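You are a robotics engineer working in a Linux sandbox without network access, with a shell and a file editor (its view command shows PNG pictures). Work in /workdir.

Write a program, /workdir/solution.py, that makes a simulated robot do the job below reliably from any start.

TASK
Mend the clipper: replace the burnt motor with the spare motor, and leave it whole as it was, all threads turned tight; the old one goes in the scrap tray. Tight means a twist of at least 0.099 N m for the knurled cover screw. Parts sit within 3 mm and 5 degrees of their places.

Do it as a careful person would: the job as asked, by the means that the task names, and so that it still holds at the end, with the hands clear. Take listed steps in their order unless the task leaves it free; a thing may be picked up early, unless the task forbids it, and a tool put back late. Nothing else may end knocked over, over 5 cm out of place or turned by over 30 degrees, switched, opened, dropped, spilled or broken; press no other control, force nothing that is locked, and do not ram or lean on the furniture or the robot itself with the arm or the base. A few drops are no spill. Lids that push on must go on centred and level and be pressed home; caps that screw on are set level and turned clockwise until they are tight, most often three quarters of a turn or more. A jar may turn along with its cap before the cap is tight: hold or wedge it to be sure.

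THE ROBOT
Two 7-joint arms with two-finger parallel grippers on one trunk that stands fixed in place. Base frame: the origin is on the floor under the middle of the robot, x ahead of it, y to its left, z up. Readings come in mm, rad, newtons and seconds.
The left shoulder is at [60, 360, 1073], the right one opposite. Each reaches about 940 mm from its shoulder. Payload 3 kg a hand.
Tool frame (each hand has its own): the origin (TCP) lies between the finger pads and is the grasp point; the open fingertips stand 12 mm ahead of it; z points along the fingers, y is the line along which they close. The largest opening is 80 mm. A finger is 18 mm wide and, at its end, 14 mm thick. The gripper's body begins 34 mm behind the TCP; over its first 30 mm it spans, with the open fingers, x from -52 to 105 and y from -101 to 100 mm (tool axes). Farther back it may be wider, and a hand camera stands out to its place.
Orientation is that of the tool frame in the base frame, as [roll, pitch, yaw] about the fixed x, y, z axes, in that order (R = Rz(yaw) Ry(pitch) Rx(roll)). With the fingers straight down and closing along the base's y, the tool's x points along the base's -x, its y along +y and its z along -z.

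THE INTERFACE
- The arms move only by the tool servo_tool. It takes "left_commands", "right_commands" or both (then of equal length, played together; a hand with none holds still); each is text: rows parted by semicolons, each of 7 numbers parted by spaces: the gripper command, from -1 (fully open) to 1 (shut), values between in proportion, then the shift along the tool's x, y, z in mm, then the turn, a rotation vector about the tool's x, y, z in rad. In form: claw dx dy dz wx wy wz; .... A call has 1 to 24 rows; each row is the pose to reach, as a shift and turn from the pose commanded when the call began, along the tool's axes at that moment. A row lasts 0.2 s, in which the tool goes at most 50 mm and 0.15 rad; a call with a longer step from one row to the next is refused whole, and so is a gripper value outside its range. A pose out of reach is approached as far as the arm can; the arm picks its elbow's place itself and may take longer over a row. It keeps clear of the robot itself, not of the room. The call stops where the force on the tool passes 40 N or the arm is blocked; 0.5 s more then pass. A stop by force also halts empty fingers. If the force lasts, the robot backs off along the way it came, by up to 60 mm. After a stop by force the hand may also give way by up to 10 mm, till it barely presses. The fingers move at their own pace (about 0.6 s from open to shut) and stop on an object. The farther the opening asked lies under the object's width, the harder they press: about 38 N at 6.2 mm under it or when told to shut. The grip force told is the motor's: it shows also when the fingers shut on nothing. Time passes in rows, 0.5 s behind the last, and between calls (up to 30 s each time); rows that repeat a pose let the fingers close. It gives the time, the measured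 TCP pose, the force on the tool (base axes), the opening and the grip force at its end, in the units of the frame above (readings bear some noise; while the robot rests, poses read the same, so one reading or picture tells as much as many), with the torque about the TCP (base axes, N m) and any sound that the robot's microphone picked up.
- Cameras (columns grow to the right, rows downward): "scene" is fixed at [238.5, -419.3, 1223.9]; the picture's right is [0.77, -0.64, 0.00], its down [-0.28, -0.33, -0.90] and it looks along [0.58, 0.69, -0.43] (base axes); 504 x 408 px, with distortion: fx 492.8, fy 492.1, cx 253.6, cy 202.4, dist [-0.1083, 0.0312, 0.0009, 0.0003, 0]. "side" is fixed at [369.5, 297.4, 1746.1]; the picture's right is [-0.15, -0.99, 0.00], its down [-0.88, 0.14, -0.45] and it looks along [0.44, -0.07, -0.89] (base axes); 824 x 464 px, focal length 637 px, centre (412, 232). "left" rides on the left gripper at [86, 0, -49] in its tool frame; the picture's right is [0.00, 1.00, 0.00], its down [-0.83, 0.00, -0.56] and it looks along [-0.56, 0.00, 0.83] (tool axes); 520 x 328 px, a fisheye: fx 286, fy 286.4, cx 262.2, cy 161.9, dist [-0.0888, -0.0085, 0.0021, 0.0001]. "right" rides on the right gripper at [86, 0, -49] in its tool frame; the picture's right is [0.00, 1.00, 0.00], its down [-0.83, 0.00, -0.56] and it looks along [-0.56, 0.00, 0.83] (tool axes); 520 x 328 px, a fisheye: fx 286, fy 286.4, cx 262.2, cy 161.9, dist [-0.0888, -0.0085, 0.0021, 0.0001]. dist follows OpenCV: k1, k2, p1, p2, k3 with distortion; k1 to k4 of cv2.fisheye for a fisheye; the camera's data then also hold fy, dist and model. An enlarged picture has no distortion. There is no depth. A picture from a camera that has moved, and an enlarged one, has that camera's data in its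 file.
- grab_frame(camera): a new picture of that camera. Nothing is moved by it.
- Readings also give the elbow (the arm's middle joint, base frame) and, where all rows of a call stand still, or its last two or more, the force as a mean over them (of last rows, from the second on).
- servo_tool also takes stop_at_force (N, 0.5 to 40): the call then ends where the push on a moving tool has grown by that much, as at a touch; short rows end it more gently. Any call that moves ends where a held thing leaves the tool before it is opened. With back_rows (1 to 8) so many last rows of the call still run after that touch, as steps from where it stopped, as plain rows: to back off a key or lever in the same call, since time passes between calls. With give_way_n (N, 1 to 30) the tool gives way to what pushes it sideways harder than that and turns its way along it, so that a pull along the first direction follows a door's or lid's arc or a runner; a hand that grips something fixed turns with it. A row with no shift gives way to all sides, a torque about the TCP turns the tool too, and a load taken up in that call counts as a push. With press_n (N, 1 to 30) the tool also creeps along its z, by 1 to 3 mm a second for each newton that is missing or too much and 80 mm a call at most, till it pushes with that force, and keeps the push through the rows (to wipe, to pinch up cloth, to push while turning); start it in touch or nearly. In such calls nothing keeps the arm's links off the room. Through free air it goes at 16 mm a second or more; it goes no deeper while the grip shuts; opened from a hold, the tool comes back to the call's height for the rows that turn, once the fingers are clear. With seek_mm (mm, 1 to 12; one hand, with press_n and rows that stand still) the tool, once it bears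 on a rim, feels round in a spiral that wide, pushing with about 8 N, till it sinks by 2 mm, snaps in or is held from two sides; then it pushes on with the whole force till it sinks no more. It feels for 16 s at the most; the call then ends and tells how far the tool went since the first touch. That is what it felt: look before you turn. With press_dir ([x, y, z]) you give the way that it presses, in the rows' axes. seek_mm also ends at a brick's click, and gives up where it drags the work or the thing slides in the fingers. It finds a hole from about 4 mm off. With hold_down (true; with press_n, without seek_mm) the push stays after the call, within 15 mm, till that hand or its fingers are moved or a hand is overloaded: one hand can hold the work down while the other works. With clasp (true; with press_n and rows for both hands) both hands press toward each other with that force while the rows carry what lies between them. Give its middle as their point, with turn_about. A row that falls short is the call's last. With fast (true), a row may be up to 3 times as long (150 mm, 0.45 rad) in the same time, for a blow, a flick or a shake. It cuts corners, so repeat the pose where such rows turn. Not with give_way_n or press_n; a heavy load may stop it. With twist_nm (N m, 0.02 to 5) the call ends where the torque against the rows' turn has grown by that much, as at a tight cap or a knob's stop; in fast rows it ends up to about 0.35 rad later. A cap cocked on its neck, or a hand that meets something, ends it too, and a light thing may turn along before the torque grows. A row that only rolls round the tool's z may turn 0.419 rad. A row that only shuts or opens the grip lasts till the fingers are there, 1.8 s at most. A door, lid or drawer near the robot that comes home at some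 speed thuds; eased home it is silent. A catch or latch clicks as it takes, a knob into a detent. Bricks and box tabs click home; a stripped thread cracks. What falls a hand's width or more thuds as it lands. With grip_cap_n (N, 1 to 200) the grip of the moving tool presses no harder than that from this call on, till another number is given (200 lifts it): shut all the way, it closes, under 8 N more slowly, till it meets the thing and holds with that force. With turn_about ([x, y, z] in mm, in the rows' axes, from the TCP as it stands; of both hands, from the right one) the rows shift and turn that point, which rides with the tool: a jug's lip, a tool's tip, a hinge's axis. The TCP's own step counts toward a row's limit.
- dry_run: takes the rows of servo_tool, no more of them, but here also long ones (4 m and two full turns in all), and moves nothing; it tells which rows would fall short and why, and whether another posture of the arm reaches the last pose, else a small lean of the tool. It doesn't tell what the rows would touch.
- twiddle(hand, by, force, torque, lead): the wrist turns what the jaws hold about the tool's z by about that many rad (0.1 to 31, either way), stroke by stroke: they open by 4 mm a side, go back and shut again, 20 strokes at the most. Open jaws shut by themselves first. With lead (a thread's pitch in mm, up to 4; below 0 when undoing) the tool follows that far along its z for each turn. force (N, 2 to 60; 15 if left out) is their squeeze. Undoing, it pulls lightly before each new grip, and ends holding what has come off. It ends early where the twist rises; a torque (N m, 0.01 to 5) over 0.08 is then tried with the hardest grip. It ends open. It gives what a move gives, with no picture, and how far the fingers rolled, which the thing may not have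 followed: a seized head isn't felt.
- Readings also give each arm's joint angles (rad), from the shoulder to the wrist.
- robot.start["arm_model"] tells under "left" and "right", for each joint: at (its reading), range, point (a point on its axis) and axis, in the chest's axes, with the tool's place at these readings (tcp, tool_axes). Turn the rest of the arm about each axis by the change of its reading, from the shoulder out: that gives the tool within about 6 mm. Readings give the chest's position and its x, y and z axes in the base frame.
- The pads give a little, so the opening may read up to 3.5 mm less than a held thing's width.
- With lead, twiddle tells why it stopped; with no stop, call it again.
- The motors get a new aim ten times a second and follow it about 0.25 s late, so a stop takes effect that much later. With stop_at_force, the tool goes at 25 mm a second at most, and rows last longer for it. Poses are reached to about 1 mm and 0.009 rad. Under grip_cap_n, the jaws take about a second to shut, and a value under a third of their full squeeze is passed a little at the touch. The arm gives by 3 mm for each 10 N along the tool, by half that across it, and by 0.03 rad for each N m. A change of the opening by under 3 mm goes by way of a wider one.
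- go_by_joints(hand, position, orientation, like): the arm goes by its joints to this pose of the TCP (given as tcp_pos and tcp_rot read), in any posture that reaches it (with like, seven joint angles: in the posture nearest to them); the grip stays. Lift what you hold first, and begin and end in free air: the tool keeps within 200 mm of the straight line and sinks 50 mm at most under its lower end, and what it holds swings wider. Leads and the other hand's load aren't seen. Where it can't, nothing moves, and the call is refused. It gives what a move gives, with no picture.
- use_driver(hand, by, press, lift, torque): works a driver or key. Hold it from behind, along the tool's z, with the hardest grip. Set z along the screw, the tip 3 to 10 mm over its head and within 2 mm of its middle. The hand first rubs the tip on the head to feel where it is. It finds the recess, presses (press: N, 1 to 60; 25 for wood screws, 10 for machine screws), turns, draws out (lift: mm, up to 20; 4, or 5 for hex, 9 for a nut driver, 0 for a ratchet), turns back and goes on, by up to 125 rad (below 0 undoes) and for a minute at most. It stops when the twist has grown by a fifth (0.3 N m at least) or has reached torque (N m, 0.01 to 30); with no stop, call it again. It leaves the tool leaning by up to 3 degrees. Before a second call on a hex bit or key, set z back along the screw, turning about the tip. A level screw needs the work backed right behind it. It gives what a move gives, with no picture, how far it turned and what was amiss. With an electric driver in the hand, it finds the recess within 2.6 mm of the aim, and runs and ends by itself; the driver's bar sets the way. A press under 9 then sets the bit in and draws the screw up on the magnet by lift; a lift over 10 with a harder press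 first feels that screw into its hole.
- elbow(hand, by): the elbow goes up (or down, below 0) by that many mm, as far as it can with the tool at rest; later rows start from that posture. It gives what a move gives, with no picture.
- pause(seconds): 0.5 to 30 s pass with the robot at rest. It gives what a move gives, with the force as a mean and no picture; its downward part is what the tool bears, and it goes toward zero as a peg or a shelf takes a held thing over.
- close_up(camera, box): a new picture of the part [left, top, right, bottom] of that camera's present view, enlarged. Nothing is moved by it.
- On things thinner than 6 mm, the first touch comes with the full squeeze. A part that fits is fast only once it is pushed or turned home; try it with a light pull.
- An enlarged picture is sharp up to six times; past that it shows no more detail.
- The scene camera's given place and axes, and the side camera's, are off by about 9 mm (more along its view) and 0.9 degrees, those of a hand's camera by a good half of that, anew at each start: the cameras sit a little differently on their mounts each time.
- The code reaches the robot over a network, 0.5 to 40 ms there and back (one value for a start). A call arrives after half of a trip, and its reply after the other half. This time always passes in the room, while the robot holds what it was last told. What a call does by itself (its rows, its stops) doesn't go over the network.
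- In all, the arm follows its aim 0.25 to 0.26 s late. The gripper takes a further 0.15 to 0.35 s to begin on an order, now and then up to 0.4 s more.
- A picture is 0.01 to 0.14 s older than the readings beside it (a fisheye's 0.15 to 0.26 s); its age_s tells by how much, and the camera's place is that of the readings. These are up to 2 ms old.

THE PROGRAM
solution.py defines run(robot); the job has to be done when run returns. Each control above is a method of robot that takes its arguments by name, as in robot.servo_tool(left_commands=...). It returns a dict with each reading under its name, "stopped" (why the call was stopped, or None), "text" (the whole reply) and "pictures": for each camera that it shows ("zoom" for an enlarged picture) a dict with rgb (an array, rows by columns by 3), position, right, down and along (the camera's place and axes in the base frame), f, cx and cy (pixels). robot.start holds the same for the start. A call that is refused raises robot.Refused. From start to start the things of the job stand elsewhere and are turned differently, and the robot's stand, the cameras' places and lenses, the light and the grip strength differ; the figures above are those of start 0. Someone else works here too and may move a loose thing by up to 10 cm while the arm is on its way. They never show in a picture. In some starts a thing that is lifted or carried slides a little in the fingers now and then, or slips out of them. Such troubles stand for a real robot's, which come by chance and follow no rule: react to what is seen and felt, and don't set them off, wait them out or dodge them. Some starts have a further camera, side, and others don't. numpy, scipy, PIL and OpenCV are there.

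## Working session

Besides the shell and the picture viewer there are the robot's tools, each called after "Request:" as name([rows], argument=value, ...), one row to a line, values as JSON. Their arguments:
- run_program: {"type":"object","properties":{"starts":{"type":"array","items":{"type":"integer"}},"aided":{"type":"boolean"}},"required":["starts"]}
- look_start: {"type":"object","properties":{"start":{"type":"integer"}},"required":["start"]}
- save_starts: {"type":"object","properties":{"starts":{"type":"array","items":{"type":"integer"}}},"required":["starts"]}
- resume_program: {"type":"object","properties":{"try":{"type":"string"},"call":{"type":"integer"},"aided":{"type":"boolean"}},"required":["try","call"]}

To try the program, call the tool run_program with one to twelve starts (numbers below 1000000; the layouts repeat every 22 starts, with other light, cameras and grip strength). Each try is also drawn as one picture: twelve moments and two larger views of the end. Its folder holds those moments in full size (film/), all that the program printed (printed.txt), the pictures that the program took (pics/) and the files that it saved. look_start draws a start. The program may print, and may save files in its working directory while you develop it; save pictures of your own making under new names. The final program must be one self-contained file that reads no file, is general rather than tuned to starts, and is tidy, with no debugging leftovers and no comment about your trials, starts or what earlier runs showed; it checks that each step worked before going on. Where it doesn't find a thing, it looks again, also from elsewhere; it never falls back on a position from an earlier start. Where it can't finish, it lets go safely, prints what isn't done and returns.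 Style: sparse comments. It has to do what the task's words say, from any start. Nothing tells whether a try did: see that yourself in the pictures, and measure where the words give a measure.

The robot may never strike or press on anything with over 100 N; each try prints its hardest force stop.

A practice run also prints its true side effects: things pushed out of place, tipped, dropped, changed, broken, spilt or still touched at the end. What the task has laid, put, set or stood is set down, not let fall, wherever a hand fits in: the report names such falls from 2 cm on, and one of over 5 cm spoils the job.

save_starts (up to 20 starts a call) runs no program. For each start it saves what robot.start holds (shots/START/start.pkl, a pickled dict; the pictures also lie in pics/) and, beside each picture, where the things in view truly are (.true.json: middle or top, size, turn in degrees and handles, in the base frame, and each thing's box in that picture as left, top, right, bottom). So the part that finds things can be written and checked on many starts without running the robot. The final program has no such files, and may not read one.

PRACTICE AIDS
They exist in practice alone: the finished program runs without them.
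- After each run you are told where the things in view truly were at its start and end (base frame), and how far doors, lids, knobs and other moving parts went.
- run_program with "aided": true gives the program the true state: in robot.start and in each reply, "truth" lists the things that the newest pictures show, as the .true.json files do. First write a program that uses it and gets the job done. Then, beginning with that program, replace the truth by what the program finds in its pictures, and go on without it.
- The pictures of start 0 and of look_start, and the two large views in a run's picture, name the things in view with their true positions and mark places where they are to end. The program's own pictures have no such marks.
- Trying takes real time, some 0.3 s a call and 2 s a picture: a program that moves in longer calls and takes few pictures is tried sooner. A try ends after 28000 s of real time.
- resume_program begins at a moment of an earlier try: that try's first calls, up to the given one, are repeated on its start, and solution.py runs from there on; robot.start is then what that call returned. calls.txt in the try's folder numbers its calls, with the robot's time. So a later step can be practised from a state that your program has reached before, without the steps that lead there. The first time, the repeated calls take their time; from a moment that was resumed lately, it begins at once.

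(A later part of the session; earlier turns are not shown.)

View /workdir/v/sc.png

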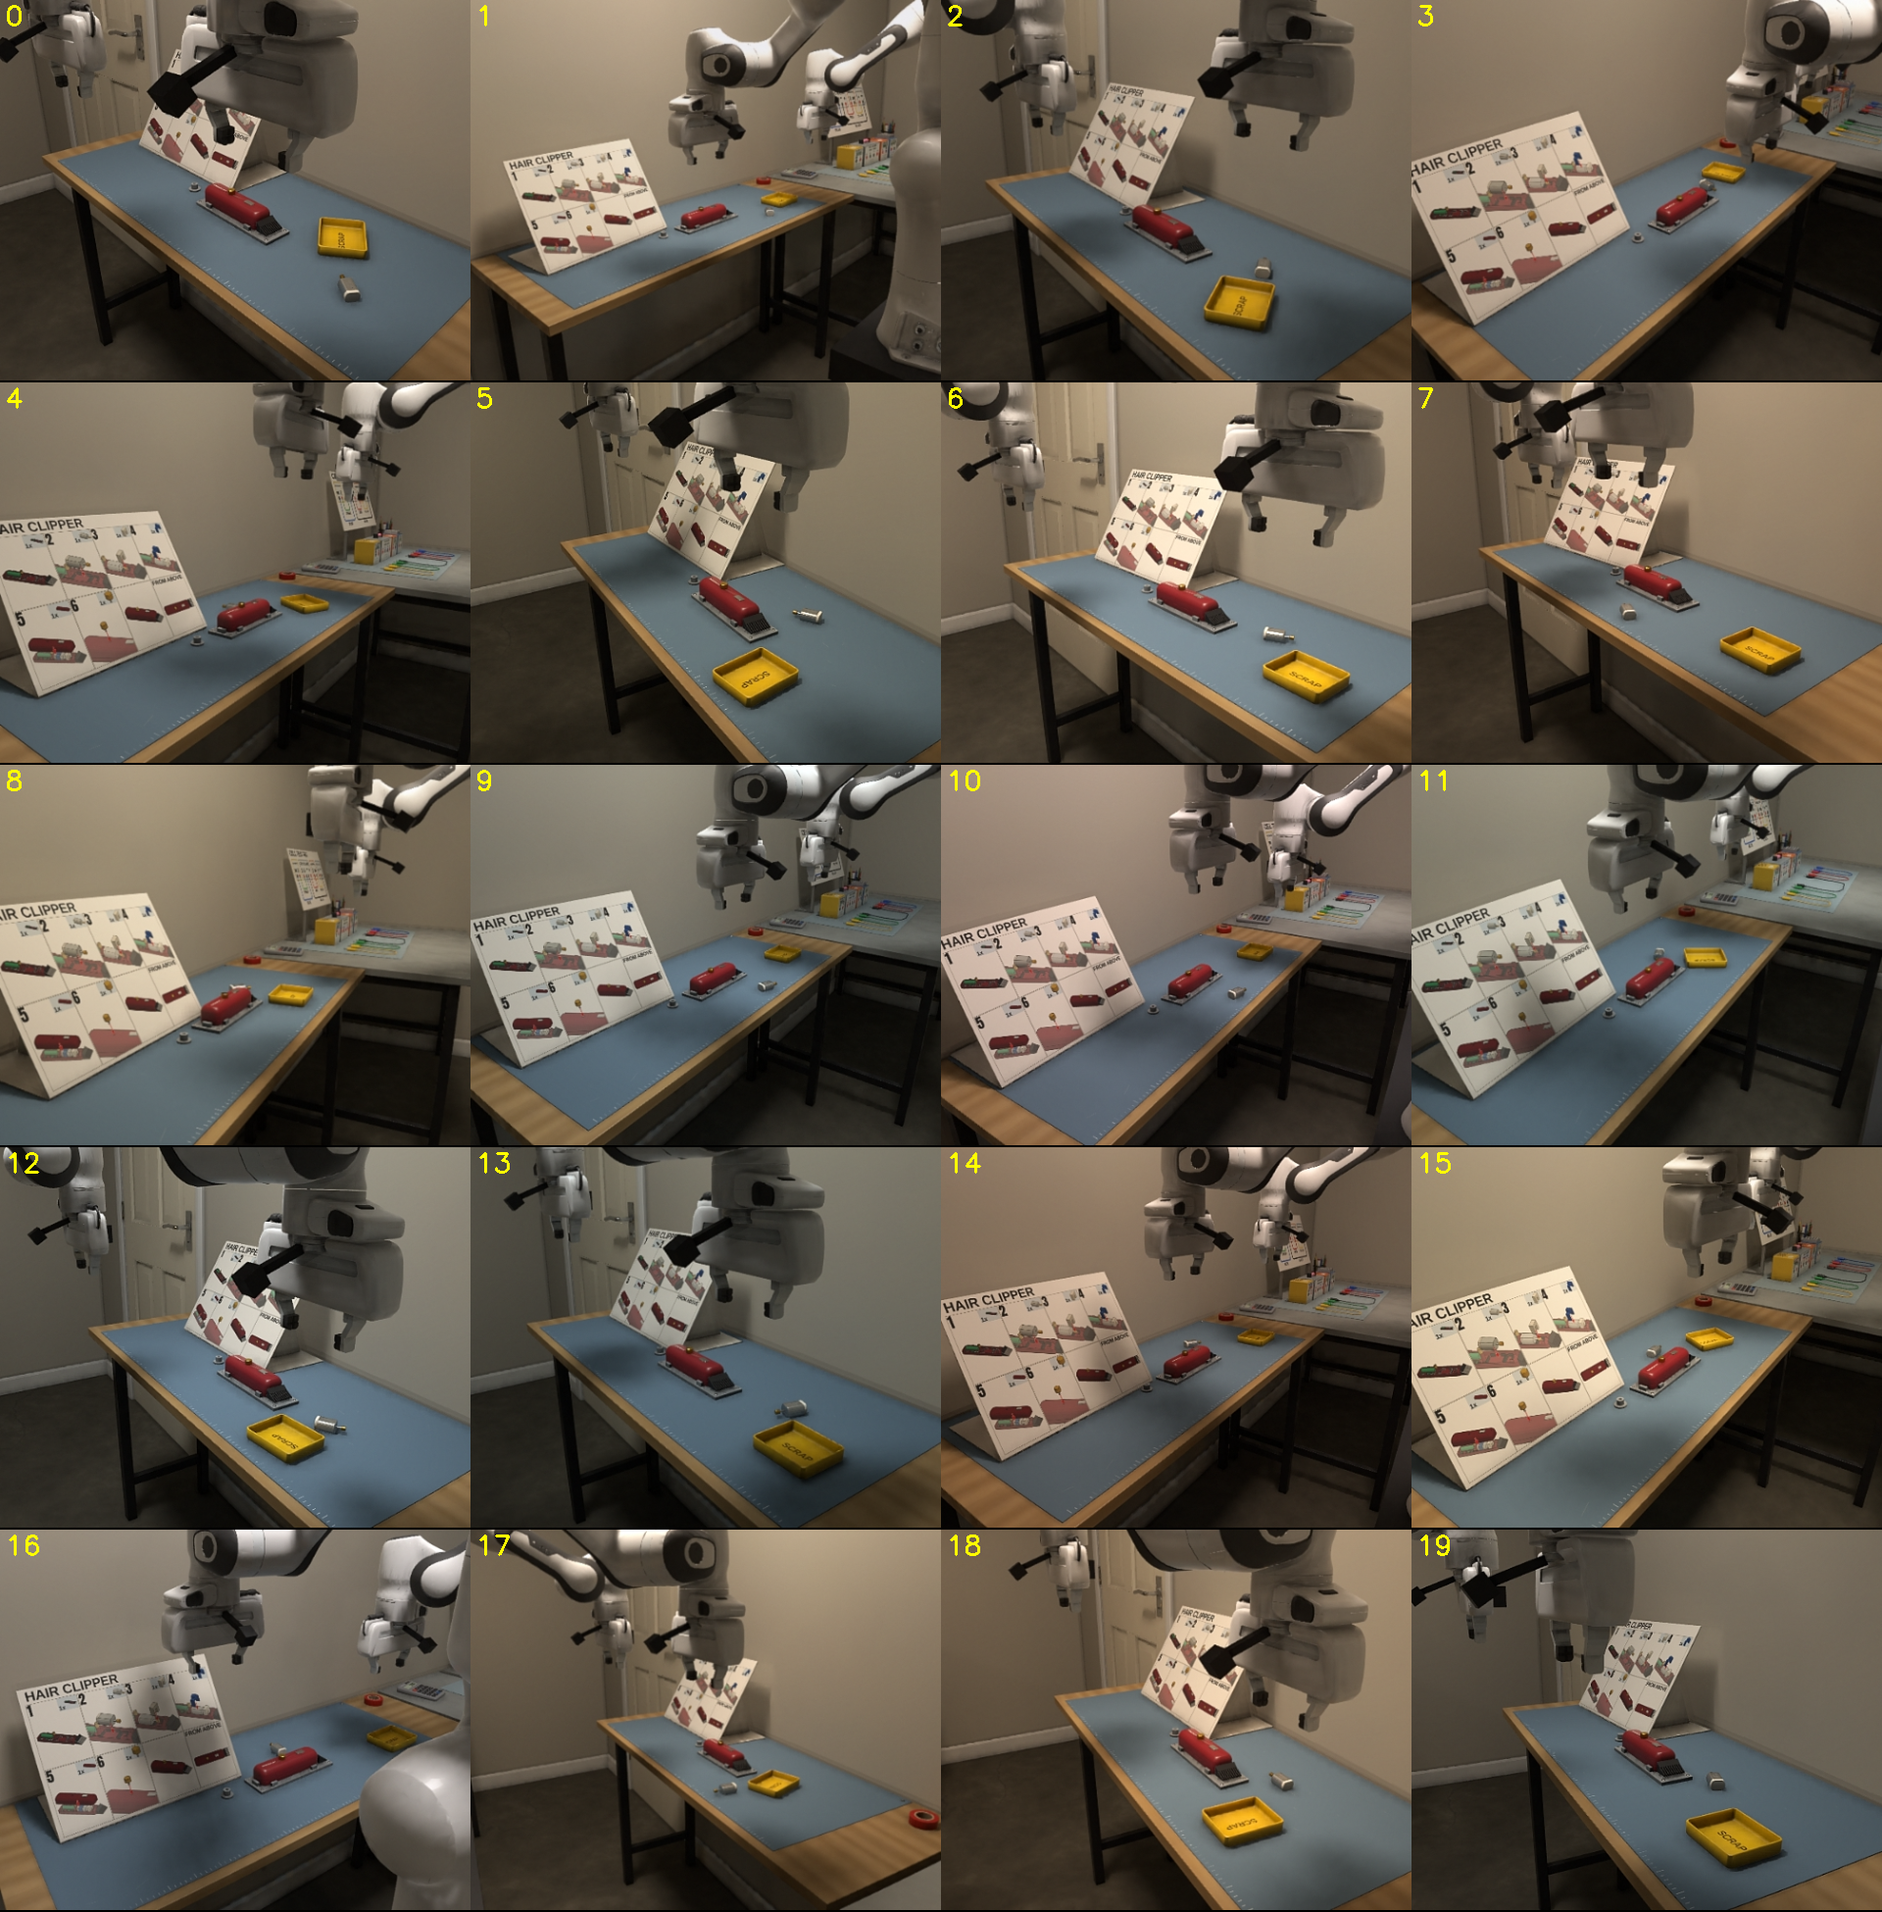

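View /workdir/v/l.png

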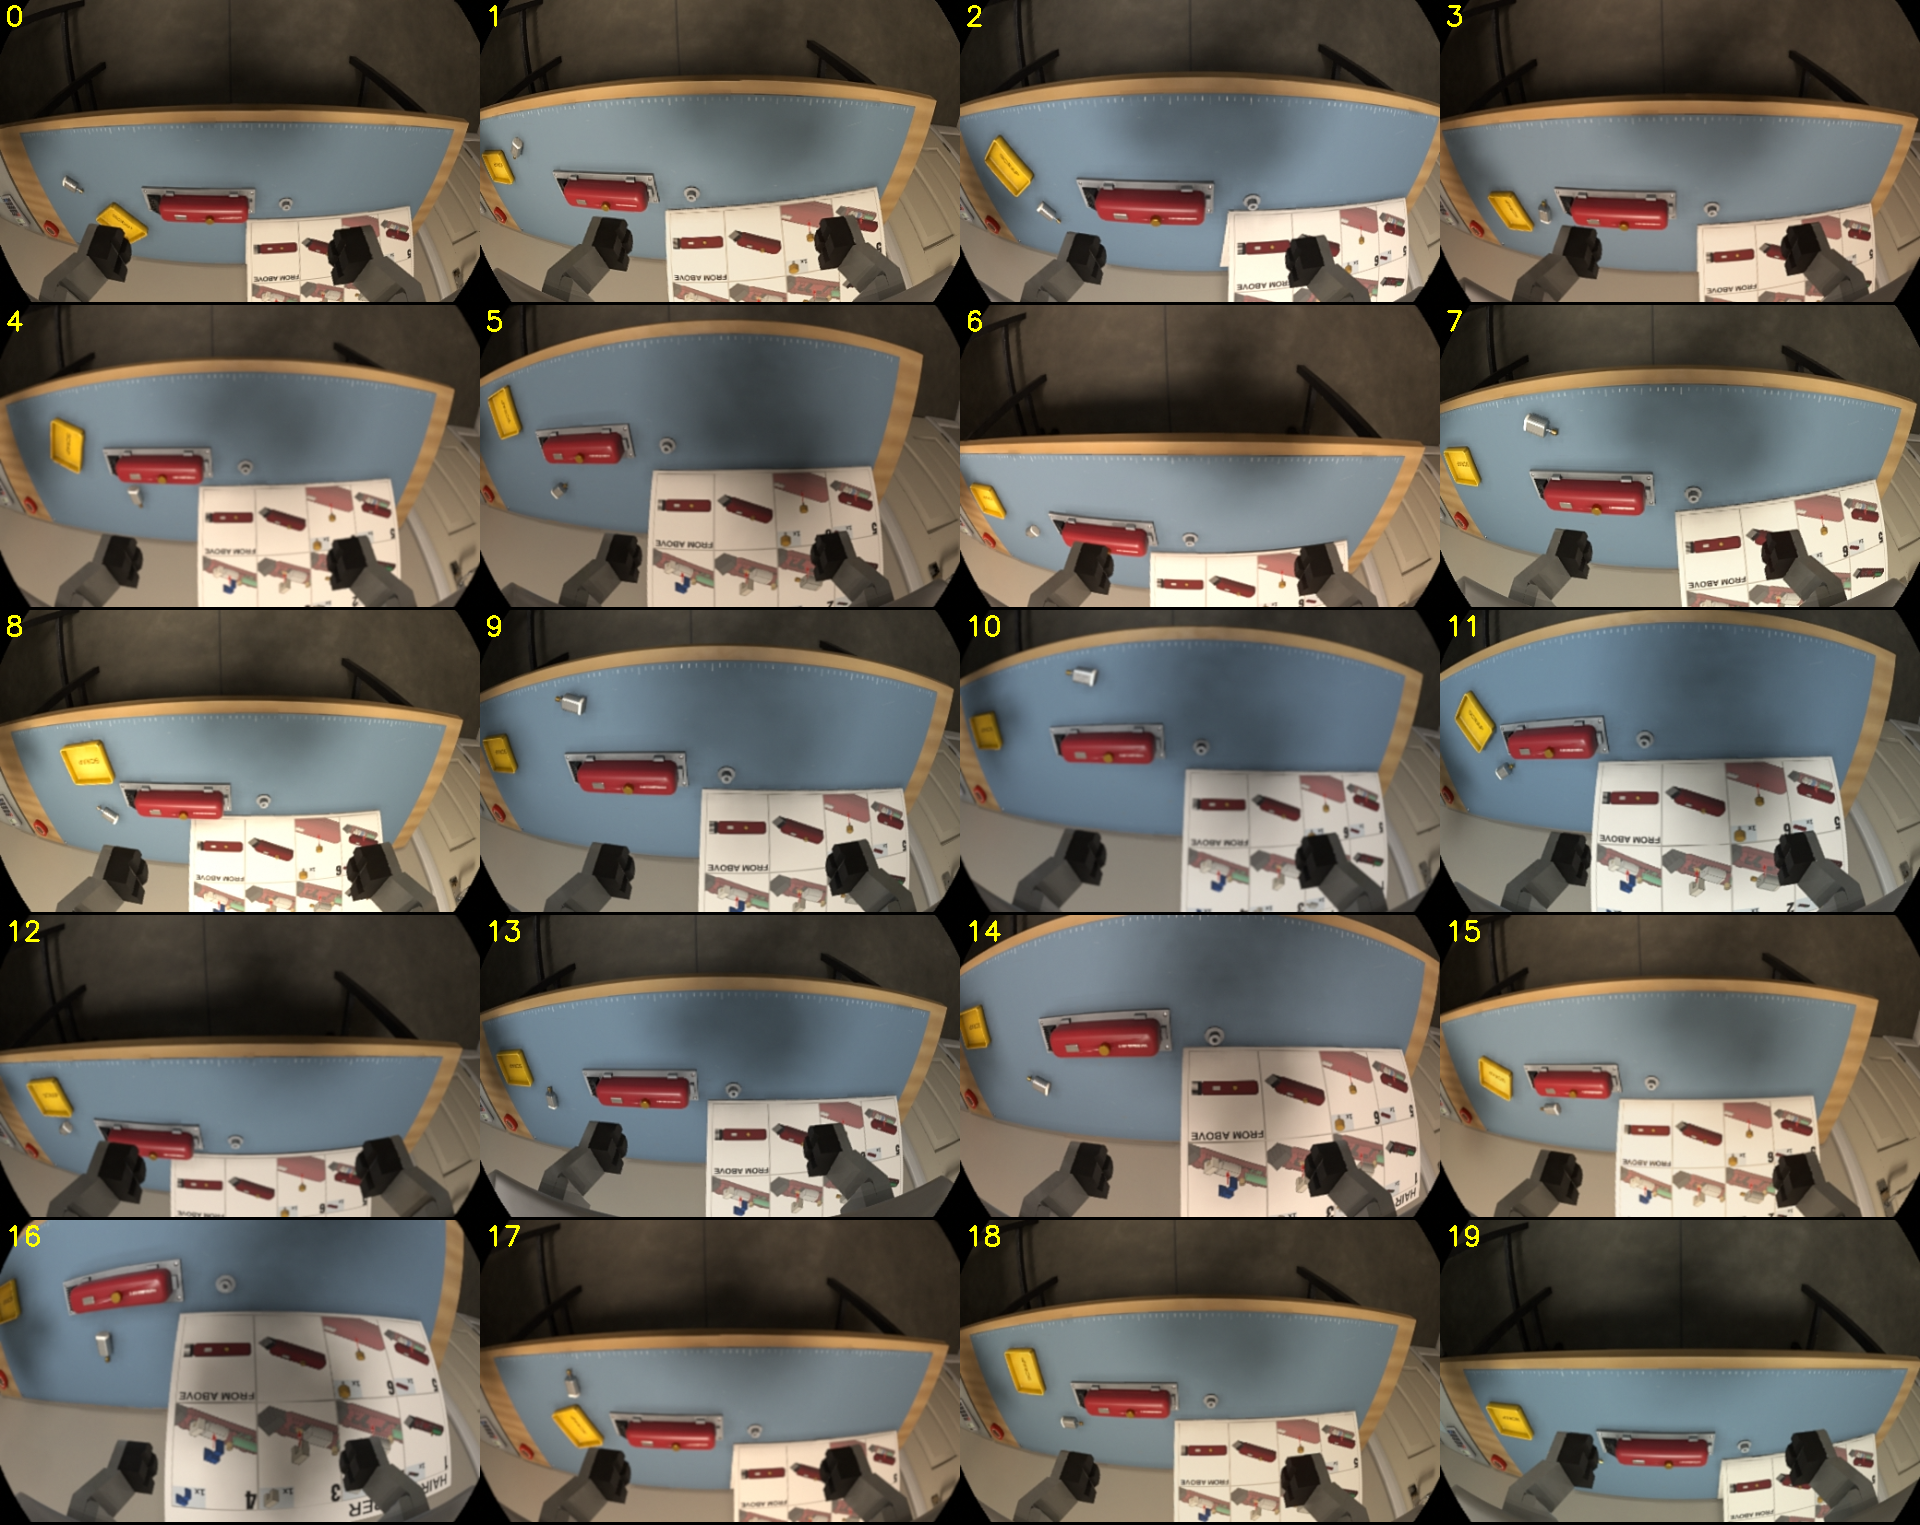

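```bash
cd /workdir
cat > base.py <<'EOF'
import time, numpy as np
from scipy.spatial.transform import Rotation as Rot
np.set_printoptions(precision=2, suppress=True, linewidth=150)
DOWN = np.diag([-1., 1., -1.])
def down(yaw):
    return Rot.from_euler('z', yaw).as_matrix() @ DOWN
class Arm:
    def __init__(s, robot, side):
        s.robot, s.side = robot, side
        s.r = robot.start
        s.grip = -1.0 if s.width > 78 else 1.0
    @property
    def p(s): return np.array(s.r[s.side + '_tcp_pos'], float)
    @property
    def R(s): return Rot.from_euler('xyz', s.r[s.side + '_tcp_rot']).as_matrix()
    @property
    def width(s): return s.r[s.side + '_gripper_width']
    @property
    def f(s): return np.array(s.r[s.side + '_ft_force'])
    def show(s, tag=''):
        r = s.r; k = s.side
        print(f"{tag:10s} t={r['time_s']} p={s.p} rot={r[k+'_tcp_rot']} F={s.f} M={r[k+'_moment']} w={s.width} g={r[k+'_gripper_force']} q={r[k+'_joint angles']} stop={r['stopped']}")
    def rows(s, rows, **kw):
        t = time.time()
        txt = '; '.join(' '.join(f'{v:.4f}' for v in row) for row in rows)
        s.r = s.robot.servo_tool(**{s.side + '_commands': txt}, **kw)
        s.dt = time.time() - t
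        return s.r
    def move(s, p, R=None, step=30., hold=1, **kw):
        R0, p0 = s.R, s.p
        R = R0 if R is None else R
        d = R0.T @ (np.array(p, float) - p0); w = Rot.from_matrix(R0.T @ R).as_rotvec()
        n = int(max(1, np.ceil(np.linalg.norm(d) / step), np.ceil(np.linalg.norm(w) / 0.13)))
        if n + hold > 24:
            s.move(p0 + R0 @ d / 2, R0 @ Rot.from_rotvec(w / 2).as_matrix(), step, 0, **kw)
            return s.move(p, R, step, hold, **kw)
        return s.rows([[s.grip, *(d * min(1, i / n)), *(w * min(1, i / n))] for i in range(1, n + 1 + hold)], **kw)
    def fine(s, p, R=None, **kw):
        s.move(p, R, **kw); s.move(p, R)
    def jaw(s, width, **kw):
        s.grip = float(np.clip(1 - width / 40, -1, 1))
        return s.rows([[s.grip, 0, 0, 0, 0, 0, 0]] * 2, **kw)
def truth(r, name):
    for t in r.get('truth', []):
        if t['name'] == name: return t
def ptruth(r):
    for t in r.get('truth', []): print('   T', t)
EOF
cat > solution.py <<'EOF'
import sys, os
print(os.getcwd(), __file__)
sys.path.insert(0, '/workdir')
from base import *
def run(robot):
    L = Arm(robot, 'left')
    c = np.array(truth(robot.start, 'knurled cover screw')['centre'])
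    L.move([c[0]-100, c[1], 950]); L.show(); print(L.dt, L.r['pictures'].keys()); print(L.r['text'])
    L.move([c[0], c[1], 880], down(np.pi/2)); L.show(); print(L.dt)
    L.move([c[0], c[1], 880], down(np.pi/2)); L.show(); print(L.dt)
    L.move([c[0], c[1], 880], down(np.pi/2)); L.show(); print(L.dt)
    t=time.time(); r = robot.grab_frame(camera='left'); print(time.time()-t, r.keys(), r['text'])
    t=time.time(); r = robot.close_up(camera='left', box=[0,0,520,328]); print(time.time()-t, r['text'], {k:v for k,v in r['pictures']['zoom'].items() if k!='rgb'})
    t=time.time(); r = robot.close_up(camera='left', box=[180,110,340,210]); print(time.time()-t, r['text'], {k:v for k,v in r['pictures']['zoom'].items() if k!='rgb'})
    t=time.time(); r = robot.close_up(camera='left', box=[100,200,220,280]); print(time.time()-t, r['text'], {k:v for k,v in r['pictures']['zoom'].items() if k!='rgb'})
    print(robot.dry_run(left_commands='-1 0 200 0 0 0 0')['text'])
    print(robot.dry_run(left_commands='-1 0 -60 0 0 0 0')['text'])
    print(robot.dry_run(left_commands='-1 0 -200 0 0 0 0'))
EOF
```

```text
(no output)
```

Request:
run_program(starts=[0], aided=true)

```text
start 0: the program ran to its end; ended at 8 s after 11 calls; force stops 0; side effects: none; picture: runs/003_start0/film.png
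truly, at the start (base frame, mm): spare motor middle [762.0, -89.0, 752.0], turned 55.0 degrees; clipper cover middle [790.0, 220.0, 778.0], turned -90.0 degrees; knurled cover screw middle [790.0, 234.0, 790.0], turned -90.0 degrees; scrap tray top [876.0, 8.0, 746.0], turned 37.0 degrees; hair clipper body middle [790.0, 205.0, 768.0], turned -90.0 degrees
truly, at the end (base frame, mm): spare motor middle [762.0, -89.0, 752.0], turned 55.0 degrees; clipper cover middle [790.0, 220.0, 778.0], turned -90.0 degrees; knurled cover screw middle [790.0, 234.0, 790.0], turned -90.0 degrees; scrap tray top [876.0, 8.0, 746.0], turned 37.0 degrees; hair clipper body middle [790.0, 205.0, 768.0], turned -90.0 degrees; scrap tray middle [876.0, 8.0, 753.0], turned 37.0 degrees; leaflet middle [943.0, 512.0, 875.0], turned -90.0 degrees
822, -0.157, 1.335, 0.138, 0.995, 1.672] stop=None
1.5298817157745361
           t=7.6 p=[790.8 233.7 880.2] rot=[3.14, 0.0, -1.571] F=[ 0.2 -0.3 -0.4] M=[0.02, 0.0, 0.01] w=80.2 g=0.1 q=[0.284, 0.826, -0.157, 1.33, 0.138, 0.998, 1.674] stop=None
0.7851850986480713
3.000338554382324 dict_keys(['stopped', 'text', 'taken', 'truth', 'pictures']) taken
1.4926986694335938 0.42 times; it has an f, cx and cy of its own {'position': array([790.8, 146.8, 931. ]), 'right': array([-1., -0.,  0.]), 'down': array([0.  , 0.83, 0.56]), 'along': array([-0.  ,  0.56, -0.83]), 'f': 121.3, 'cx': 259.8, 'cy': 259.8, 'age_s': 0.174}
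1.6667120456695557 3.09 times; it has an f, cx and cy of its own {'position': array([790.8, 146.8, 931. ]), 'right': array([-1., -0.,  0.]), 'down': array([0.  , 0.83, 0.56]), 'along': array([-0.  ,  0.56, -0.83]), 'f': 884.7, 'cx': 267.6, 'cy': 266.2, 'age_s': 0.17}
1.2883193492889404 3.10 times; it has an f, cx and cy of its own {'position': array([790.8, 146.8, 931. ]), 'right': array([-1., -0.,  0.]), 'down': array([0.  , 0.83, 0.56]), 'along': array([-0.  ,  0.56, -0.83]), 'f': 887.0, 'cx': 653.1, 'cy': -37.7, 'age_s': 0.167}
every row is in reach
every row is in reach
{'stopped': None, 'text': 'left hand would fall short: row 1 (row 1: the arm is stretched; short by 132.0 mm and 0.0 rad; no clear posture reaches the last pose from here)', 'left hand would fall short': 'row 1 (row 1: the arm is stretched; short by 132.0 mm and 0.0 rad; no clear posture reaches the last pose from here)', 'truth': [{'name': 'spare motor', 'centre': [762.0, -89.0, 752.0], 'size': [56.0, 27.0, 20.0], 'yaw': 55.0, 'tilt': 0, 'foot_top_z': [742.0, 762.0]}, {'name': 'clipper cover', 'centre': [790.0, 220.0, 778.0], 'size': [170.0, 46.0, 30.0], 'yaw': -90.0, 'tilt': 0, 'foot_top_z': [763.0, 792.0]}, {'name': 'knurled cover screw', 'centre': [790.0, 234.0, 790.0], 'size': [16.0, 16.0, 21.0], 'yaw': -90.0, 'tilt': 0, 'foot_top_z': [780.0, 801.0]}, {'name': 'scrap tray', 'top': [876.0, 8.0, 746.0], 'size': [100.0, 80.0], 'yaw': 37.0}, {'name': 'hair clipper body', 'centre': [790.0, 205.0, 768.0], 'size': [199.0, 46.0, 36.0], 'yaw': -90.0, 'tilt': 0, 'foot_top_z': [750.0, 786.0]}, {'name': 'scrap tray', 'centre': [876.0, 8.0, 753.0], 'size': [110.0, 90.0, 22.0], 'yaw': 37.0, 'tilt': 0, 'foot_top_z': [742.0, 764.0]}, {'name': 'leaflet', 'centre': [943.0, 512.0, 875.0], 'size': [420.0, 193.0, 265.0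], 'yaw': -90.0, 'tilt': 0, 'foot_top_z': [742.0, 1007.0]}], 'pictures': {}}
```

```bash
cd /workdir; head -c 2500 runs/003_start0/printed.txt; ls runs/003_start0/pics; cat > mont.py <<'EOF'
import sys, cv2, numpy as np
# mont.py out cols width files...
out, cols, w = sys.argv[1], int(sys.argv[2]), int(sys.argv[3])
ims=[]
for f in sys.argv[4:]:
    im=cv2.imread(f); im=cv2.resize(im,(w,int(w*im.shape[0]/im.shape[1])),interpolation=cv2.INTER_AREA if im.shape[1]>w else cv2.INTER_CUBIC)
    cv2.putText(im,f.split('/')[-1][:-4],(3,14),0,0.45,(0,255,255),1); ims.append(im)
rows=[]
for i in range(0,len(ims),cols):
    r=ims[i:i+cols]; h=max(x.shape[0] for x in r)
    c=np.zeros((h,w*cols,3),np.uint8)
    for j,x in enumerate(r): c[:x.shape[0],j*w:(j+1)*w]=x
    rows.append(c)
cv2.imwrite(out,np.vstack(rows))
EOF
python3 mont.py v/a.png 2 520 $(ls runs/003_start0/pics/*.png | grep -v 000_ | tail -4)
```

```text
/workdir/runs/003_start0 solution.py
           t=2.4 p=[685.7 233.8 948.7] rot=[3.142, -0.002, 3.141] F=[-0.4 -0.1  0.6] M=[0.0, 0.0, 0.01] w=80.2 g=0.0 q=[0.093, 0.403, 0.115, 1.845, -0.059, 0.899, 0.236] stop=None
1.9223966598510742 dict_keys([])
time_s: 2.4
left_tcp_pos: [685.7, 233.8, 948.7]
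left_tcp_rot: [3.142, -0.002, 3.141]
left_ft_force: [-0.4, -0.1, 0.6]
left_moment: [0.0, 0.0, 0.01]
left_gripper_width: 80.2
left_gripper_force: 0.0
left_joint angles: [0.093, 0.403, 0.115, 1.845, -0.059, 0.899, 0.236]
left_elbow: [255.0, 331.0, 1331.6]
right_tcp_pos: [522.8, -114.2, 1068.6]
right_tcp_rot: [-3.141, 0.0, 3.141]
right_ft_force: [-0.3, -0.1, 0.1]
right_moment: [0.02, 0.0, 0.03]
right_gripper_width: 80.0
right_gripper_force: 0.1
right_joint angles: [0.389, -0.066, 0.098, 2.155, 0.007, 1.052, 0.483]
right_elbow: [114.6, -328.7, 1395.3]
left joints allow a turn about the tool's z of: [4.363, -1.92]
chest position: [0.0, 0.1, 1073.0]
chest axes: [[1.0, -0.0001, 0.0], [0.0001, 1.0, -0.0001], [0.0, 0.0001, 1.0]]
           t=5.7 p=[793.4 234.  880.3] rot=[3.14, 0.0, -1.569] F=[-0.9  1.5  0. ] M=[-0.04, 0.01, 0.01] w=80.2 g=0.0 q=[0.281, 0.836, -0.155, 1.311, 0.138, 1.007, 1.674] stop=None
2.023021936416626
           t=6.6 p=[790.  234.2 880.4] rot=[3.14, 0.0, -1.571] F=[-0.4  0.2  0.5] M=[0.01, -0.01, 0.01] w=80.2 g=0.0 q=[0.284, 0.822, -0.157, 1.335, 0.138, 0.995, 1.672] stop=None
1.5298817157745361
           t=7.6 p=[790.8 233.7 880.2] rot=[3.14, 0.0, -1.571] F=[ 0.2 -0.3 -0.4] M=[0.02, 0.0, 0.01] w=80.2 g=0.1 q=[0.284, 0.826, -0.157, 1.33, 0.138, 0.998, 1.674] stop=None
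0.7851850986480713
3.000338554382324 dict_keys(['stopped', 'text', 'taken', 'truth', 'pictures']) taken
1.4926986694335938 0.42 times; it has an f, cx and cy of its own {'position': array([790.8, 146.8, 931. ]), 'right': array([-1., -0.,  0.]), 'down': array([0.  , 0.83, 0.56]), 'along': array([-0.  ,  0.56, -0.83]), 'f': 121.3, 'cx': 259.8, 'cy': 259.8, 'age_s': 0.174}
1.6667120456695557 3.09 times; it has an f, cx and cy of its own {'position': array([790.8, 146.8, 931. ]), 'right': array([-1., -0.,  0.]), 'down': array([0.  , 0.83, 0.56]), 'along': array([-0.  ,  0.56, -0.83]), 'f': 884.7, 'cx': 267.6, 'cy': 266.2, 'age_s': 0.17}
1.2883193492889404 3.10 times; it has an f, cx and cy of its own {'position': array([790.8, 146.8, 931. ]), 'right': array([-1., -0.,  0.]), 'down': array([0.  , 0.83, 0.56]), 'along': array([-0.  ,  0.56, -0.83]), 'f': 887.0, 'cx': 653.1, 'cy': -37.7, 'age000_left.json
000_left.png
000_right.json
000_right.png
000_scene.json
000_scene.png
000_side.json
000_side.png
006_left.json
006_left.png
007_zoom.json
007_zoom.png
008_zoom.json
008_zoom.png
009_zoom.json
009_zoom.png
```

View /workdir/v/a.png

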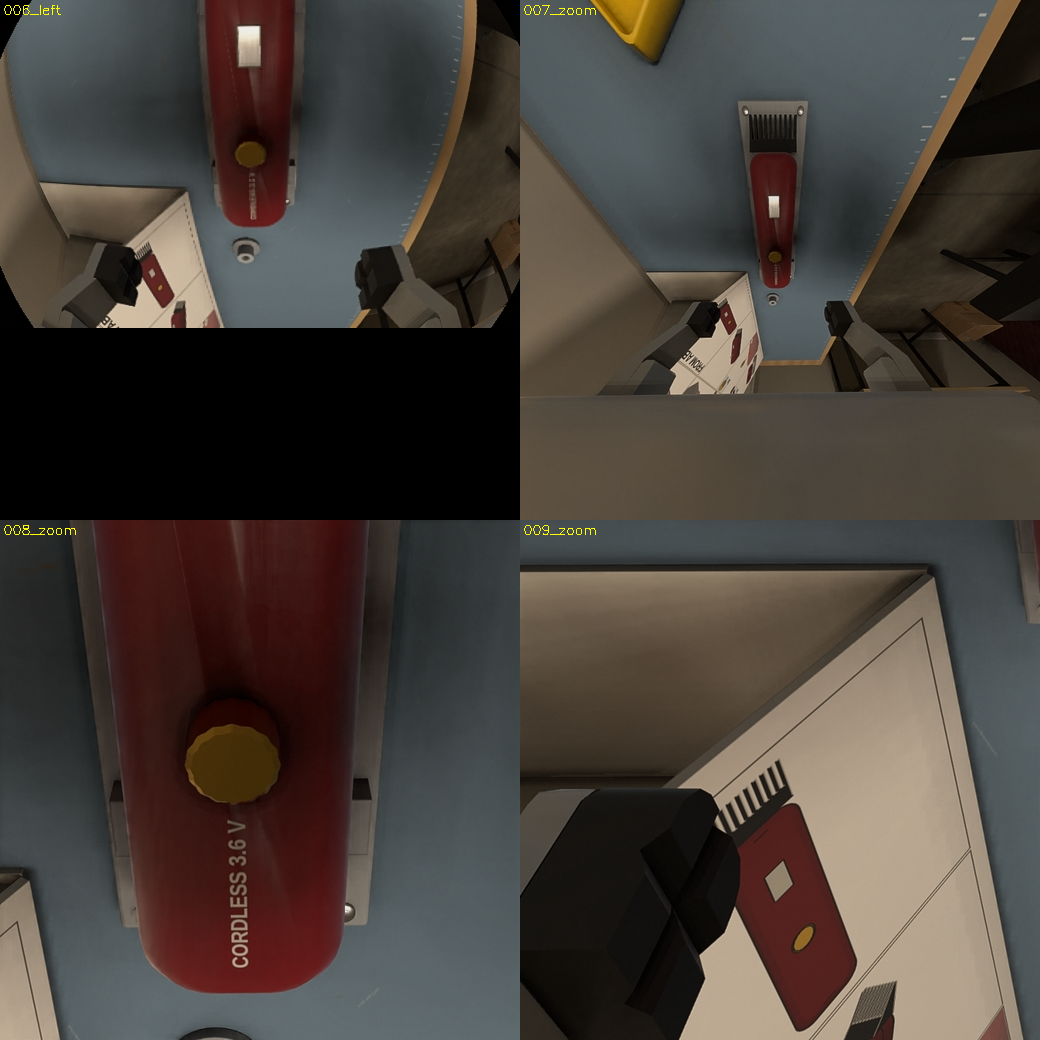

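```bash
cd /workdir; cat > base.py <<'EOF'
import time, numpy as np
from scipy.spatial.transform import Rotation as Rot
np.set_printoptions(precision=2, suppress=True, linewidth=150)
DOWN = np.diag([-1., 1., -1.])
def down(yaw):
    return Rot.from_euler('z', yaw).as_matrix() @ DOWN
class Arm:
    def __init__(s, robot, side, grip=None):
        s.robot, s.side = robot, side
        s.r = robot.start
        if side + '_tcp_pos' not in s.r: s.r = robot.pause(seconds=0.5)
        s.grip = grip if grip is not None else (1.0 if s.r[side+'_gripper_force'] > 3 else 1 - s.width / 40)
        s.grip = max(-1, s.grip)
        s.sync()
    def sync(s): s.cp, s.cR = s.p, s.R
    @property
    def p(s): return np.array(s.r[s.side + '_tcp_pos'], float)
    @property
    def R(s): return Rot.from_euler('xyz', s.r[s.side + '_tcp_rot']).as_matrix()
    @property
    def width(s): return s.r[s.side + '_gripper_width']
    @property
    def f(s): return np.array(s.r[s.side + '_ft_force'])
    def show(s, tag=''):
        r = s.r; k = s.side
        extra = {a: b for a, b in r.items() if not a.startswith(('left', 'right', 'chest', 'text', 'truth', 'pictures', 'time_s', 'stopped', 'arm_model'))}
        print(f"{tag:8s} t={r['time_s']} p={s.p} e={s.p-s.cp} rot={r[k+'_tcp_rot']} F={s.f} M={r[k+'_moment']} w={s.width} g={r[k+'_gripper_force']} stop={r['stopped']} {extra or ''}")
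    def rows(s, rows, **kw):
        t = time.time()
        txt = '; '.join(' '.join(f'{v:.4f}' for v in row) for row in rows)
        s.r = s.robot.servo_tool(**{s.side + '_commands': txt}, **kw)
        s.dt = time.time() - t
        if s.r['stopped'] or 'press_n' in kw or 'give_way_n' in kw: s.sync()
        else:
            s.cp = s.cp + s.cR @ np.array(rows[-1][1:4]); s.cR = s.cR @ Rot.from_rotvec(rows[-1][4:7]).as_matrix()
        return s.r
    def move(s, p, R=None, step=30., hold=1, **kw):
        R0, p0 = s.cR, s.cp
        R = R0 if R is None else R
        d = R0.T @ (np.array(p, float) - p0); w = Rot.from_matrix(R0.T @ R).as_rotvec()
        n = int(max(1, np.ceil(np.linalg.norm(d) / step), np.ceil(np.linalg.norm(w) / 0.13)))
        if n + hold > 24:
            s.move(p0 + R0 @ d / 2, R0 @ Rot.from_rotvec(w / 2).as_matrix(), step, 0, **kw)
            if s.r['stopped']: return s.r
            return s.move(p, R, step, hold, **kw)
        return s.rows([[s.grip, *(d * min(1, i / n)), *(w * min(1, i / n))] for i in range(1, n + 1 + hold)], **kw)
    def by(s, d, **kw): return s.move(s.cp + np.array(d, float), **kw)
    def wait(s, t=0.5): s.r = s.robot.pause(seconds=t)
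    def jaw(s, width, **kw):
        s.grip = float(np.clip(1 - width / 40, -1, 1))
        return s.rows([[s.grip, 0, 0, 0, 0, 0, 0]] * 2, **kw)
    def twiddle(s, **kw):
        s.r = s.robot.twiddle(hand=s.side, **kw); s.sync()
def truth(r, name):
    for t in r.get('truth', []):
        if t['name'] == name: return t
def ptruth(r, *skip):
    for t in r.get('truth', []):
        if t['name'] not in ('leaflet','scrap tray','insulating tape')+skip: print('   T', *t.values())
def project(pic, P):
    import cv2
    Rc = np.array([pic['right'], pic['down'], pic['along']], float)
    X = (np.atleast_2d(P) - np.array(pic['position'])) @ Rc.T
    x = X[:, :2] / X[:, 2:]
    if pic.get('model') == 'fisheye':
        r = np.hypot(*x.T); th = np.arctan(r); k = pic['dist']
        x = x * (th * (1 + k[0]*th**2 + k[1]*th**4 + k[2]*th**6 + k[3]*th**8) / np.maximum(r, 1e-9))[:, None]
    elif pic.get('model') == 'radial':
        r2 = (x**2).sum(1); k = pic['dist']; x = x * (1 + k[0]*r2 + k[1]*r2**2)[:, None]
    return x * [pic['f'], pic.get('fy', pic['f'])] + [pic['cx'], pic['cy']]
import pickle
def fixed(start): return pickle.load(open(f'/workdir/shots/{start}/start.pkl', 'rb'))['pictures']
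def zoom_fixed(robot, pics, cam, P, half=60):
    pic = pics[cam]; u = project(pic, P)[0]
    h = half * pic['f'] / np.linalg.norm(np.array(P) - pic['position'])
    return robot.close_up(camera=cam, box=[float(u[0]-h), float(u[1]-h*.7), float(u[0]+h), float(u[1]+h*.7)])
def zoom_hand(arm, P, half=40):
    R, p = arm.R, arm.p
    pic = dict(position=p + R @ [86, 0, -49], right=R @ [0, 1, 0], down=R @ [-.8272, 0, -.562], along=R @ [-.562, 0, .8272], f=286, cx=262.2, cy=161.9, dist=[-0.0888, -0.0085, 0.0021, 0.0001], model='fisheye')
    u = project(pic, P)[0]; h = half * 286 / np.linalg.norm(np.array(P) - pic['position'])
    return arm.robot.close_up(camera=arm.side, box=[float(u[0]-h), float(u[1]-h), float(u[0]+h), float(u[1]+h)])
EOF
cat > solution.py <<'EOF'
import sys, os
sys.path.insert(0, '/workdir')
from base import *
def run(robot):
    L = Arm(robot, 'left'); pics = fixed(0)
    c = np.array(truth(robot.start, 'knurled cover screw')['centre'])
    L.move([c[0]-100, c[1], 950]); L.show()
    for i in range(4): L.wait(); L.show()
    L.move([c[0], c[1], 850], down(np.pi/2)); L.show()
    for i in range(3): L.wait(); L.show()
    L.jaw(30); L.show('jaw')
    L.move([c[0], c[1], 805], step=8, hold=3); L.show()
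    L.wait(); L.show()
    zoom_fixed(robot, pics, 'scene', c, 50)
    zoom_hand(L, c+[0,0,10], 30)
    L.twiddle(by=-6.28, lead=-0.8, force=25, torque=0.4); L.show('tw'); print(L.r['text'])
    r = zoom_fixed(robot, pics, 'scene', c, 50); ptruth(r)
    zoom_hand(L, c+[0,0,10], 30)
EOF
```

```text
(no output)
```

Request:
run_program(starts=[0], aided=true)

```text
start 0: the program crashed; ended at 18 s after 14 calls; force stops 0; side effects: none; picture: runs/004_start0/film.png
truly, at the start (base frame, mm): spare motor middle [762.0, -89.0, 752.0], turned 55.0 degrees; clipper cover middle [790.0, 220.0, 778.0], turned -90.0 degrees; knurled cover screw middle [790.0, 234.0, 790.0], turned -90.0 degrees; scrap tray top [876.0, 8.0, 746.0], turned 37.0 degrees; hair clipper body middle [790.0, 205.0, 768.0], turned -90.0 degrees
truly, at the end (base frame, mm): spare motor middle [762.0, -89.0, 752.0], turned 55.0 degrees; clipper cover middle [790.0, 220.0, 778.0], turned -90.0 degrees; knurled cover screw middle [790.0, 234.0, 790.0], turned -90.0 degrees; scrap tray top [876.0, 8.0, 746.0], turned 37.0 degrees; hair clipper body middle [790.0, 205.0, 768.0], turned -90.0 degrees; scrap tray middle [876.0, 8.0, 753.0], turned 37.0 degrees; leaflet middle [943.0, 512.0, 875.0], turned -90.0 degrees
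3.4 p=[686.  234.  949.5] e=[-4.   0.  -0.5] rot=[3.142, 0.0, 3.141] F=[0.  0.8 0.6] M=[-0.04, 0.06, 0.0] w=80.2 g=0.2 stop=None 
         t=4.4 p=[686.  234.  949.4] e=[-4.   0.  -0.6] rot=[3.142, 0.0, 3.141] F=[-0.4  0.2  0.5] M=[0.0, -0.02, -0.04] w=80.2 g=0.0 stop=None 
         t=5.4 p=[686.  234.  949.5] e=[-4.   0.  -0.5] rot=[3.142, 0.0, 3.141] F=[ 0.4  0.5 -0.6] M=[0.02, 0.0, 0.01] w=80.2 g=0.1 stop=None 
         t=6.5 p=[686.  234.  949.5] e=[-4.   0.  -0.5] rot=[3.142, 0.0, 3.141] F=[-0.7  0.4  0.1] M=[-0.04, 0.02, -0.01] w=80.2 g=0.2 stop=None 
         t=9.8 p=[789.1 233.3 848.1] e=[-0.9 -0.7 -1.9] rot=[-3.139, -0.002, -1.571] F=[ 0.   0.5 -0.8] M=[-0.02, -0.04, 0.03] w=80.2 g=0.1 stop=None 
         t=10.8 p=[789.1 233.4 848.2] e=[-0.9 -0.6 -1.8] rot=[-3.139, -0.002, -1.572] F=[-0.3  0.7  0.2] M=[-0.01, -0.04, 0.0] w=80.2 g=0.0 stop=None 
         t=11.8 p=[789.1 233.4 848.2] e=[-0.9 -0.6 -1.8] rot=[-3.139, -0.002, -1.572] F=[-0.4 -0.3  0.9] M=[-0.01, -0.02, 0.0] w=80.2 g=0.1 stop=None 
         t=12.8 p=[789.2 233.4 848.2] e=[-0.8 -0.6 -1.8] rot=[-3.139, -0.002, -1.572] F=[ 0.1 -0.3  0.4] M=[0.01, -0.01, 0.05] w=80.2 g=0.1 stop=None 
jaw      t=14.2 p=[789.1 233.4 848.2] e=[-0.9 -0.6 -1.8] rot=[-3.139, -0.002, -1.572] F=[0.3 0.  0.3] M=[-0.03, -0.04, 0.02] w=30.2 g=0.0 stop=None 
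         t=16.5 p=[789.8 233.  805.3] e=[-0.2 -1.   0.3] rot=[-3.139, -0.002, -1.572] F=[-0.7 -0.3 -0.2] M=[-0.01, 0.02, -0.02] w=30.2 g=0.1 stop=None 
         t=17.5 p=[789.8 233.  805.4] e=[-0.2 -1.   0.4] rot=[-3.139, -0.002, -1.572] F=[-1.5 -0.2  0.6] M=[0.01, 0.02, 0.05] w=30.2 g=0.1 stop=None 
Traceback (most recent call last):
  File "solution.py", line 15, in run
    zoom_hand(L, c+[0,0,10], 30)
    ~~~~~~~~~^^^^^^^^^^^^^^^^^^^
  File "/workdir/base.py", line 81, in zoom_hand
    return arm.robot.close_up(camera=arm.side, box=[float(u[0]-h), float(u[1]-h), float(u[0]+h), float(u[1]+h)])
           ~~~~~~~~~~~~~~~~~~^^^^^^^^^^^^^^^^^^^^^^^^^^^^^^^^^^^^^^^^^^^^^^^^^^^^^^^^^^^^^^^^^^^^^^^^^^^^^^^^^^^
Refused: 362.4382341644673 is not a number from 0 to 328
```

```bash
cd /workdir; python3 - <<'EOF'
s=open('base.py').read()
s=s.replace("""    return arm.robot.close_up(camera=arm.side, box=[float(u[0]-h), float(u[1]-h), float(u[0]+h), float(u[1]+h)])""",
"""    h = min(h, 160); u = np.clip(u, h, [520-h, 328-h])
    return arm.robot.close_up(camera=arm.side, box=[float(u[0]-h), float(u[1]-h), float(u[0]+h), float(u[1]+h)])""")
open('base.py','w').write(s)
EOF
cat > solution.py <<'EOF'
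import sys, os
sys.path.insert(0, '/workdir')
from base import *
def run(robot):
    L = Arm(robot, 'left'); pics = fixed(0)
    def sh(tag): print(f"{tag:8s} t={L.r['time_s']} e={L.p-L.cp} r={1000*Rot.from_matrix(L.R@L.cR.T).as_rotvec()} dt={L.dt:.1f}")
    Z=[L.grip,0,0,0,0,0,0]
    L.move([690, 234, 950]); sh('move')
    for i in range(3): L.rows([Z]); sh('zero1')
    L.move([600, 134, 900], hold=8); sh('move h8')
    L.rows([Z]*5); sh('zero5')
    L.move([700, 234, 900], step=10, hold=1); sh('slow h1')
    L.rows([Z]); sh('zero1')
    L.move([790, 234, 850], down(np.pi/2), hold=0); sh('move h0')
    for i in range(2): L.rows([Z]); sh('zero1')
    for d in ([.5,0,0],[.5,0,0],[-.5,0,0],[-.5,0,0],[0,.5,0],[0,.5,0],[0,-1,0],[0,0,-1],[0,0,1],[0,0,-10],[0,0,-10],[0,0,20],[0,0,-20]):
        L.by(d, hold=0); sh(str(d))
    L.rows([Z]); sh('zero1')
EOF
```

```text
(no output)
```

Request:
run_program(starts=[0])

```text
start 0: the program ran to its end; ended at 29 s after 25 calls; force stops 0; side effects: none; picture: runs/005_start0/film.png
truly, at the start (base frame, mm): spare motor middle [762.0, -89.0, 752.0], turned 55.0 degrees; clipper cover middle [790.0, 220.0, 778.0], turned -90.0 degrees; knurled cover screw middle [790.0, 234.0, 790.0], turned -90.0 degrees; scrap tray top [876.0, 8.0, 746.0], turned 37.0 degrees; hair clipper body middle [790.0, 205.0, 768.0], turned -90.0 degrees
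truly, at the end (base frame, mm): spare motor middle [762.0, -89.0, 752.0], turned 55.0 degrees; clipper cover middle [790.0, 220.0, 778.0], turned -90.0 degrees; knurled cover screw middle [790.0, 234.0, 790.0], turned -90.0 degrees; scrap tray top [876.0, 8.0, 746.0], turned 37.0 degrees; hair clipper body middle [790.0, 205.0, 768.0], turned -90.0 degrees; scrap tray middle [876.0, 8.0, 753.0], turned 37.0 degrees; leaflet middle [943.0, 512.0, 875.0], turned -90.0 degrees
move     t=2.4 e=[-3.9 -0.3 -1. ] r=[ 0.  2. -0.] dt=1.8
zero1    t=3.1 e=[-3.9 -0.2 -0.7] r=[0. 0. 0.] dt=0.8
zero1    t=3.9 e=[-3.9 -0.2 -0.7] r=[0. 0. 0.] dt=0.8
zero1    t=4.6 e=[-3.9 -0.2 -0.7] r=[0. 0. 0.] dt=0.7
move h8  t=7.7 e=[-1.9 -0.9 -1.7] r=[0. 0. 0.] dt=2.4
zero5    t=9.3 e=[-1.9 -1.  -1.7] r=[0. 0. 0.] dt=1.7
slow h1  t=13.0 e=[-0.3  0.  -1.7] r=[0. 0. 0.] dt=2.3
zero1    t=13.7 e=[-0.3  0.  -1.5] r=[0. 0. 0.] dt=1.1
move h0  t=16.9 e=[ 0.5 -0.3  0.7] r=[-2.01  3.59  6.79] dt=2.5
zero1    t=17.6 e=[ 0.4 -0.3  0.7] r=[-2.    1.59  1.79] dt=0.6
zero1    t=18.3 e=[ 0.4 -0.3  0.7] r=[-2.    1.59  1.79] dt=0.8
[0.5, 0, 0] t=19.1 e=[-0.1 -0.3  0.7] r=[-2.    1.59  1.79] dt=1.2
[0.5, 0, 0] t=19.8 e=[ 0.6  0.  -0.6] r=[-0.    1.59  1.8 ] dt=0.7
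[-0.5, 0, 0] t=20.5 e=[ 0.7 -0.9 -0.4] r=[-2.    1.59  1.79] dt=0.7
[-0.5, 0, 0] t=21.2 e=[ 0.5 -0.3 -0.2] r=[-2.    1.59  1.79] dt=0.6
[0, 0.5, 0] t=22.0 e=[ 1.2  0.1 -0.4] r=[-2.    1.59  1.79] dt=0.7
[0, 0.5, 0] t=22.7 e=[ 0.3  0.3 -0.4] r=[-2.    1.59  1.79] dt=0.7
[0, -1, 0] t=23.4 e=[-0.1  0.5 -0.2] r=[-0.    1.59  1.8 ] dt=0.7
[0, 0, -1] t=24.2 e=[-0.3  0.4 -0.3] r=[-2.    1.59  1.79] dt=1.3
[0, 0, 1] t=24.9 e=[-0.3  0.4 -1.2] r=[-2.    1.59  1.79] dt=0.8
[0, 0, -10] t=25.7 e=[0.8 0.7 0.8] r=[-2.   -0.59  1.8 ] dt=0.7
[0, 0, -10] t=26.4 e=[0.3 0.6 0.5] r=[-2.    1.59  1.79] dt=0.7
[0, 0, 20] t=27.1 e=[ 0.   2.  -0.6] r=[-0.    1.59  1.8 ] dt=0.7
[0, 0, -20] t=27.9 e=[-0.3  1.  -0.5] r=[-2.    1.59  1.79] dt=0.8
zero1    t=28.6 e=[-0.5  1.  -1. ] r=[-2.    1.59  1.79] dt=0.6
```

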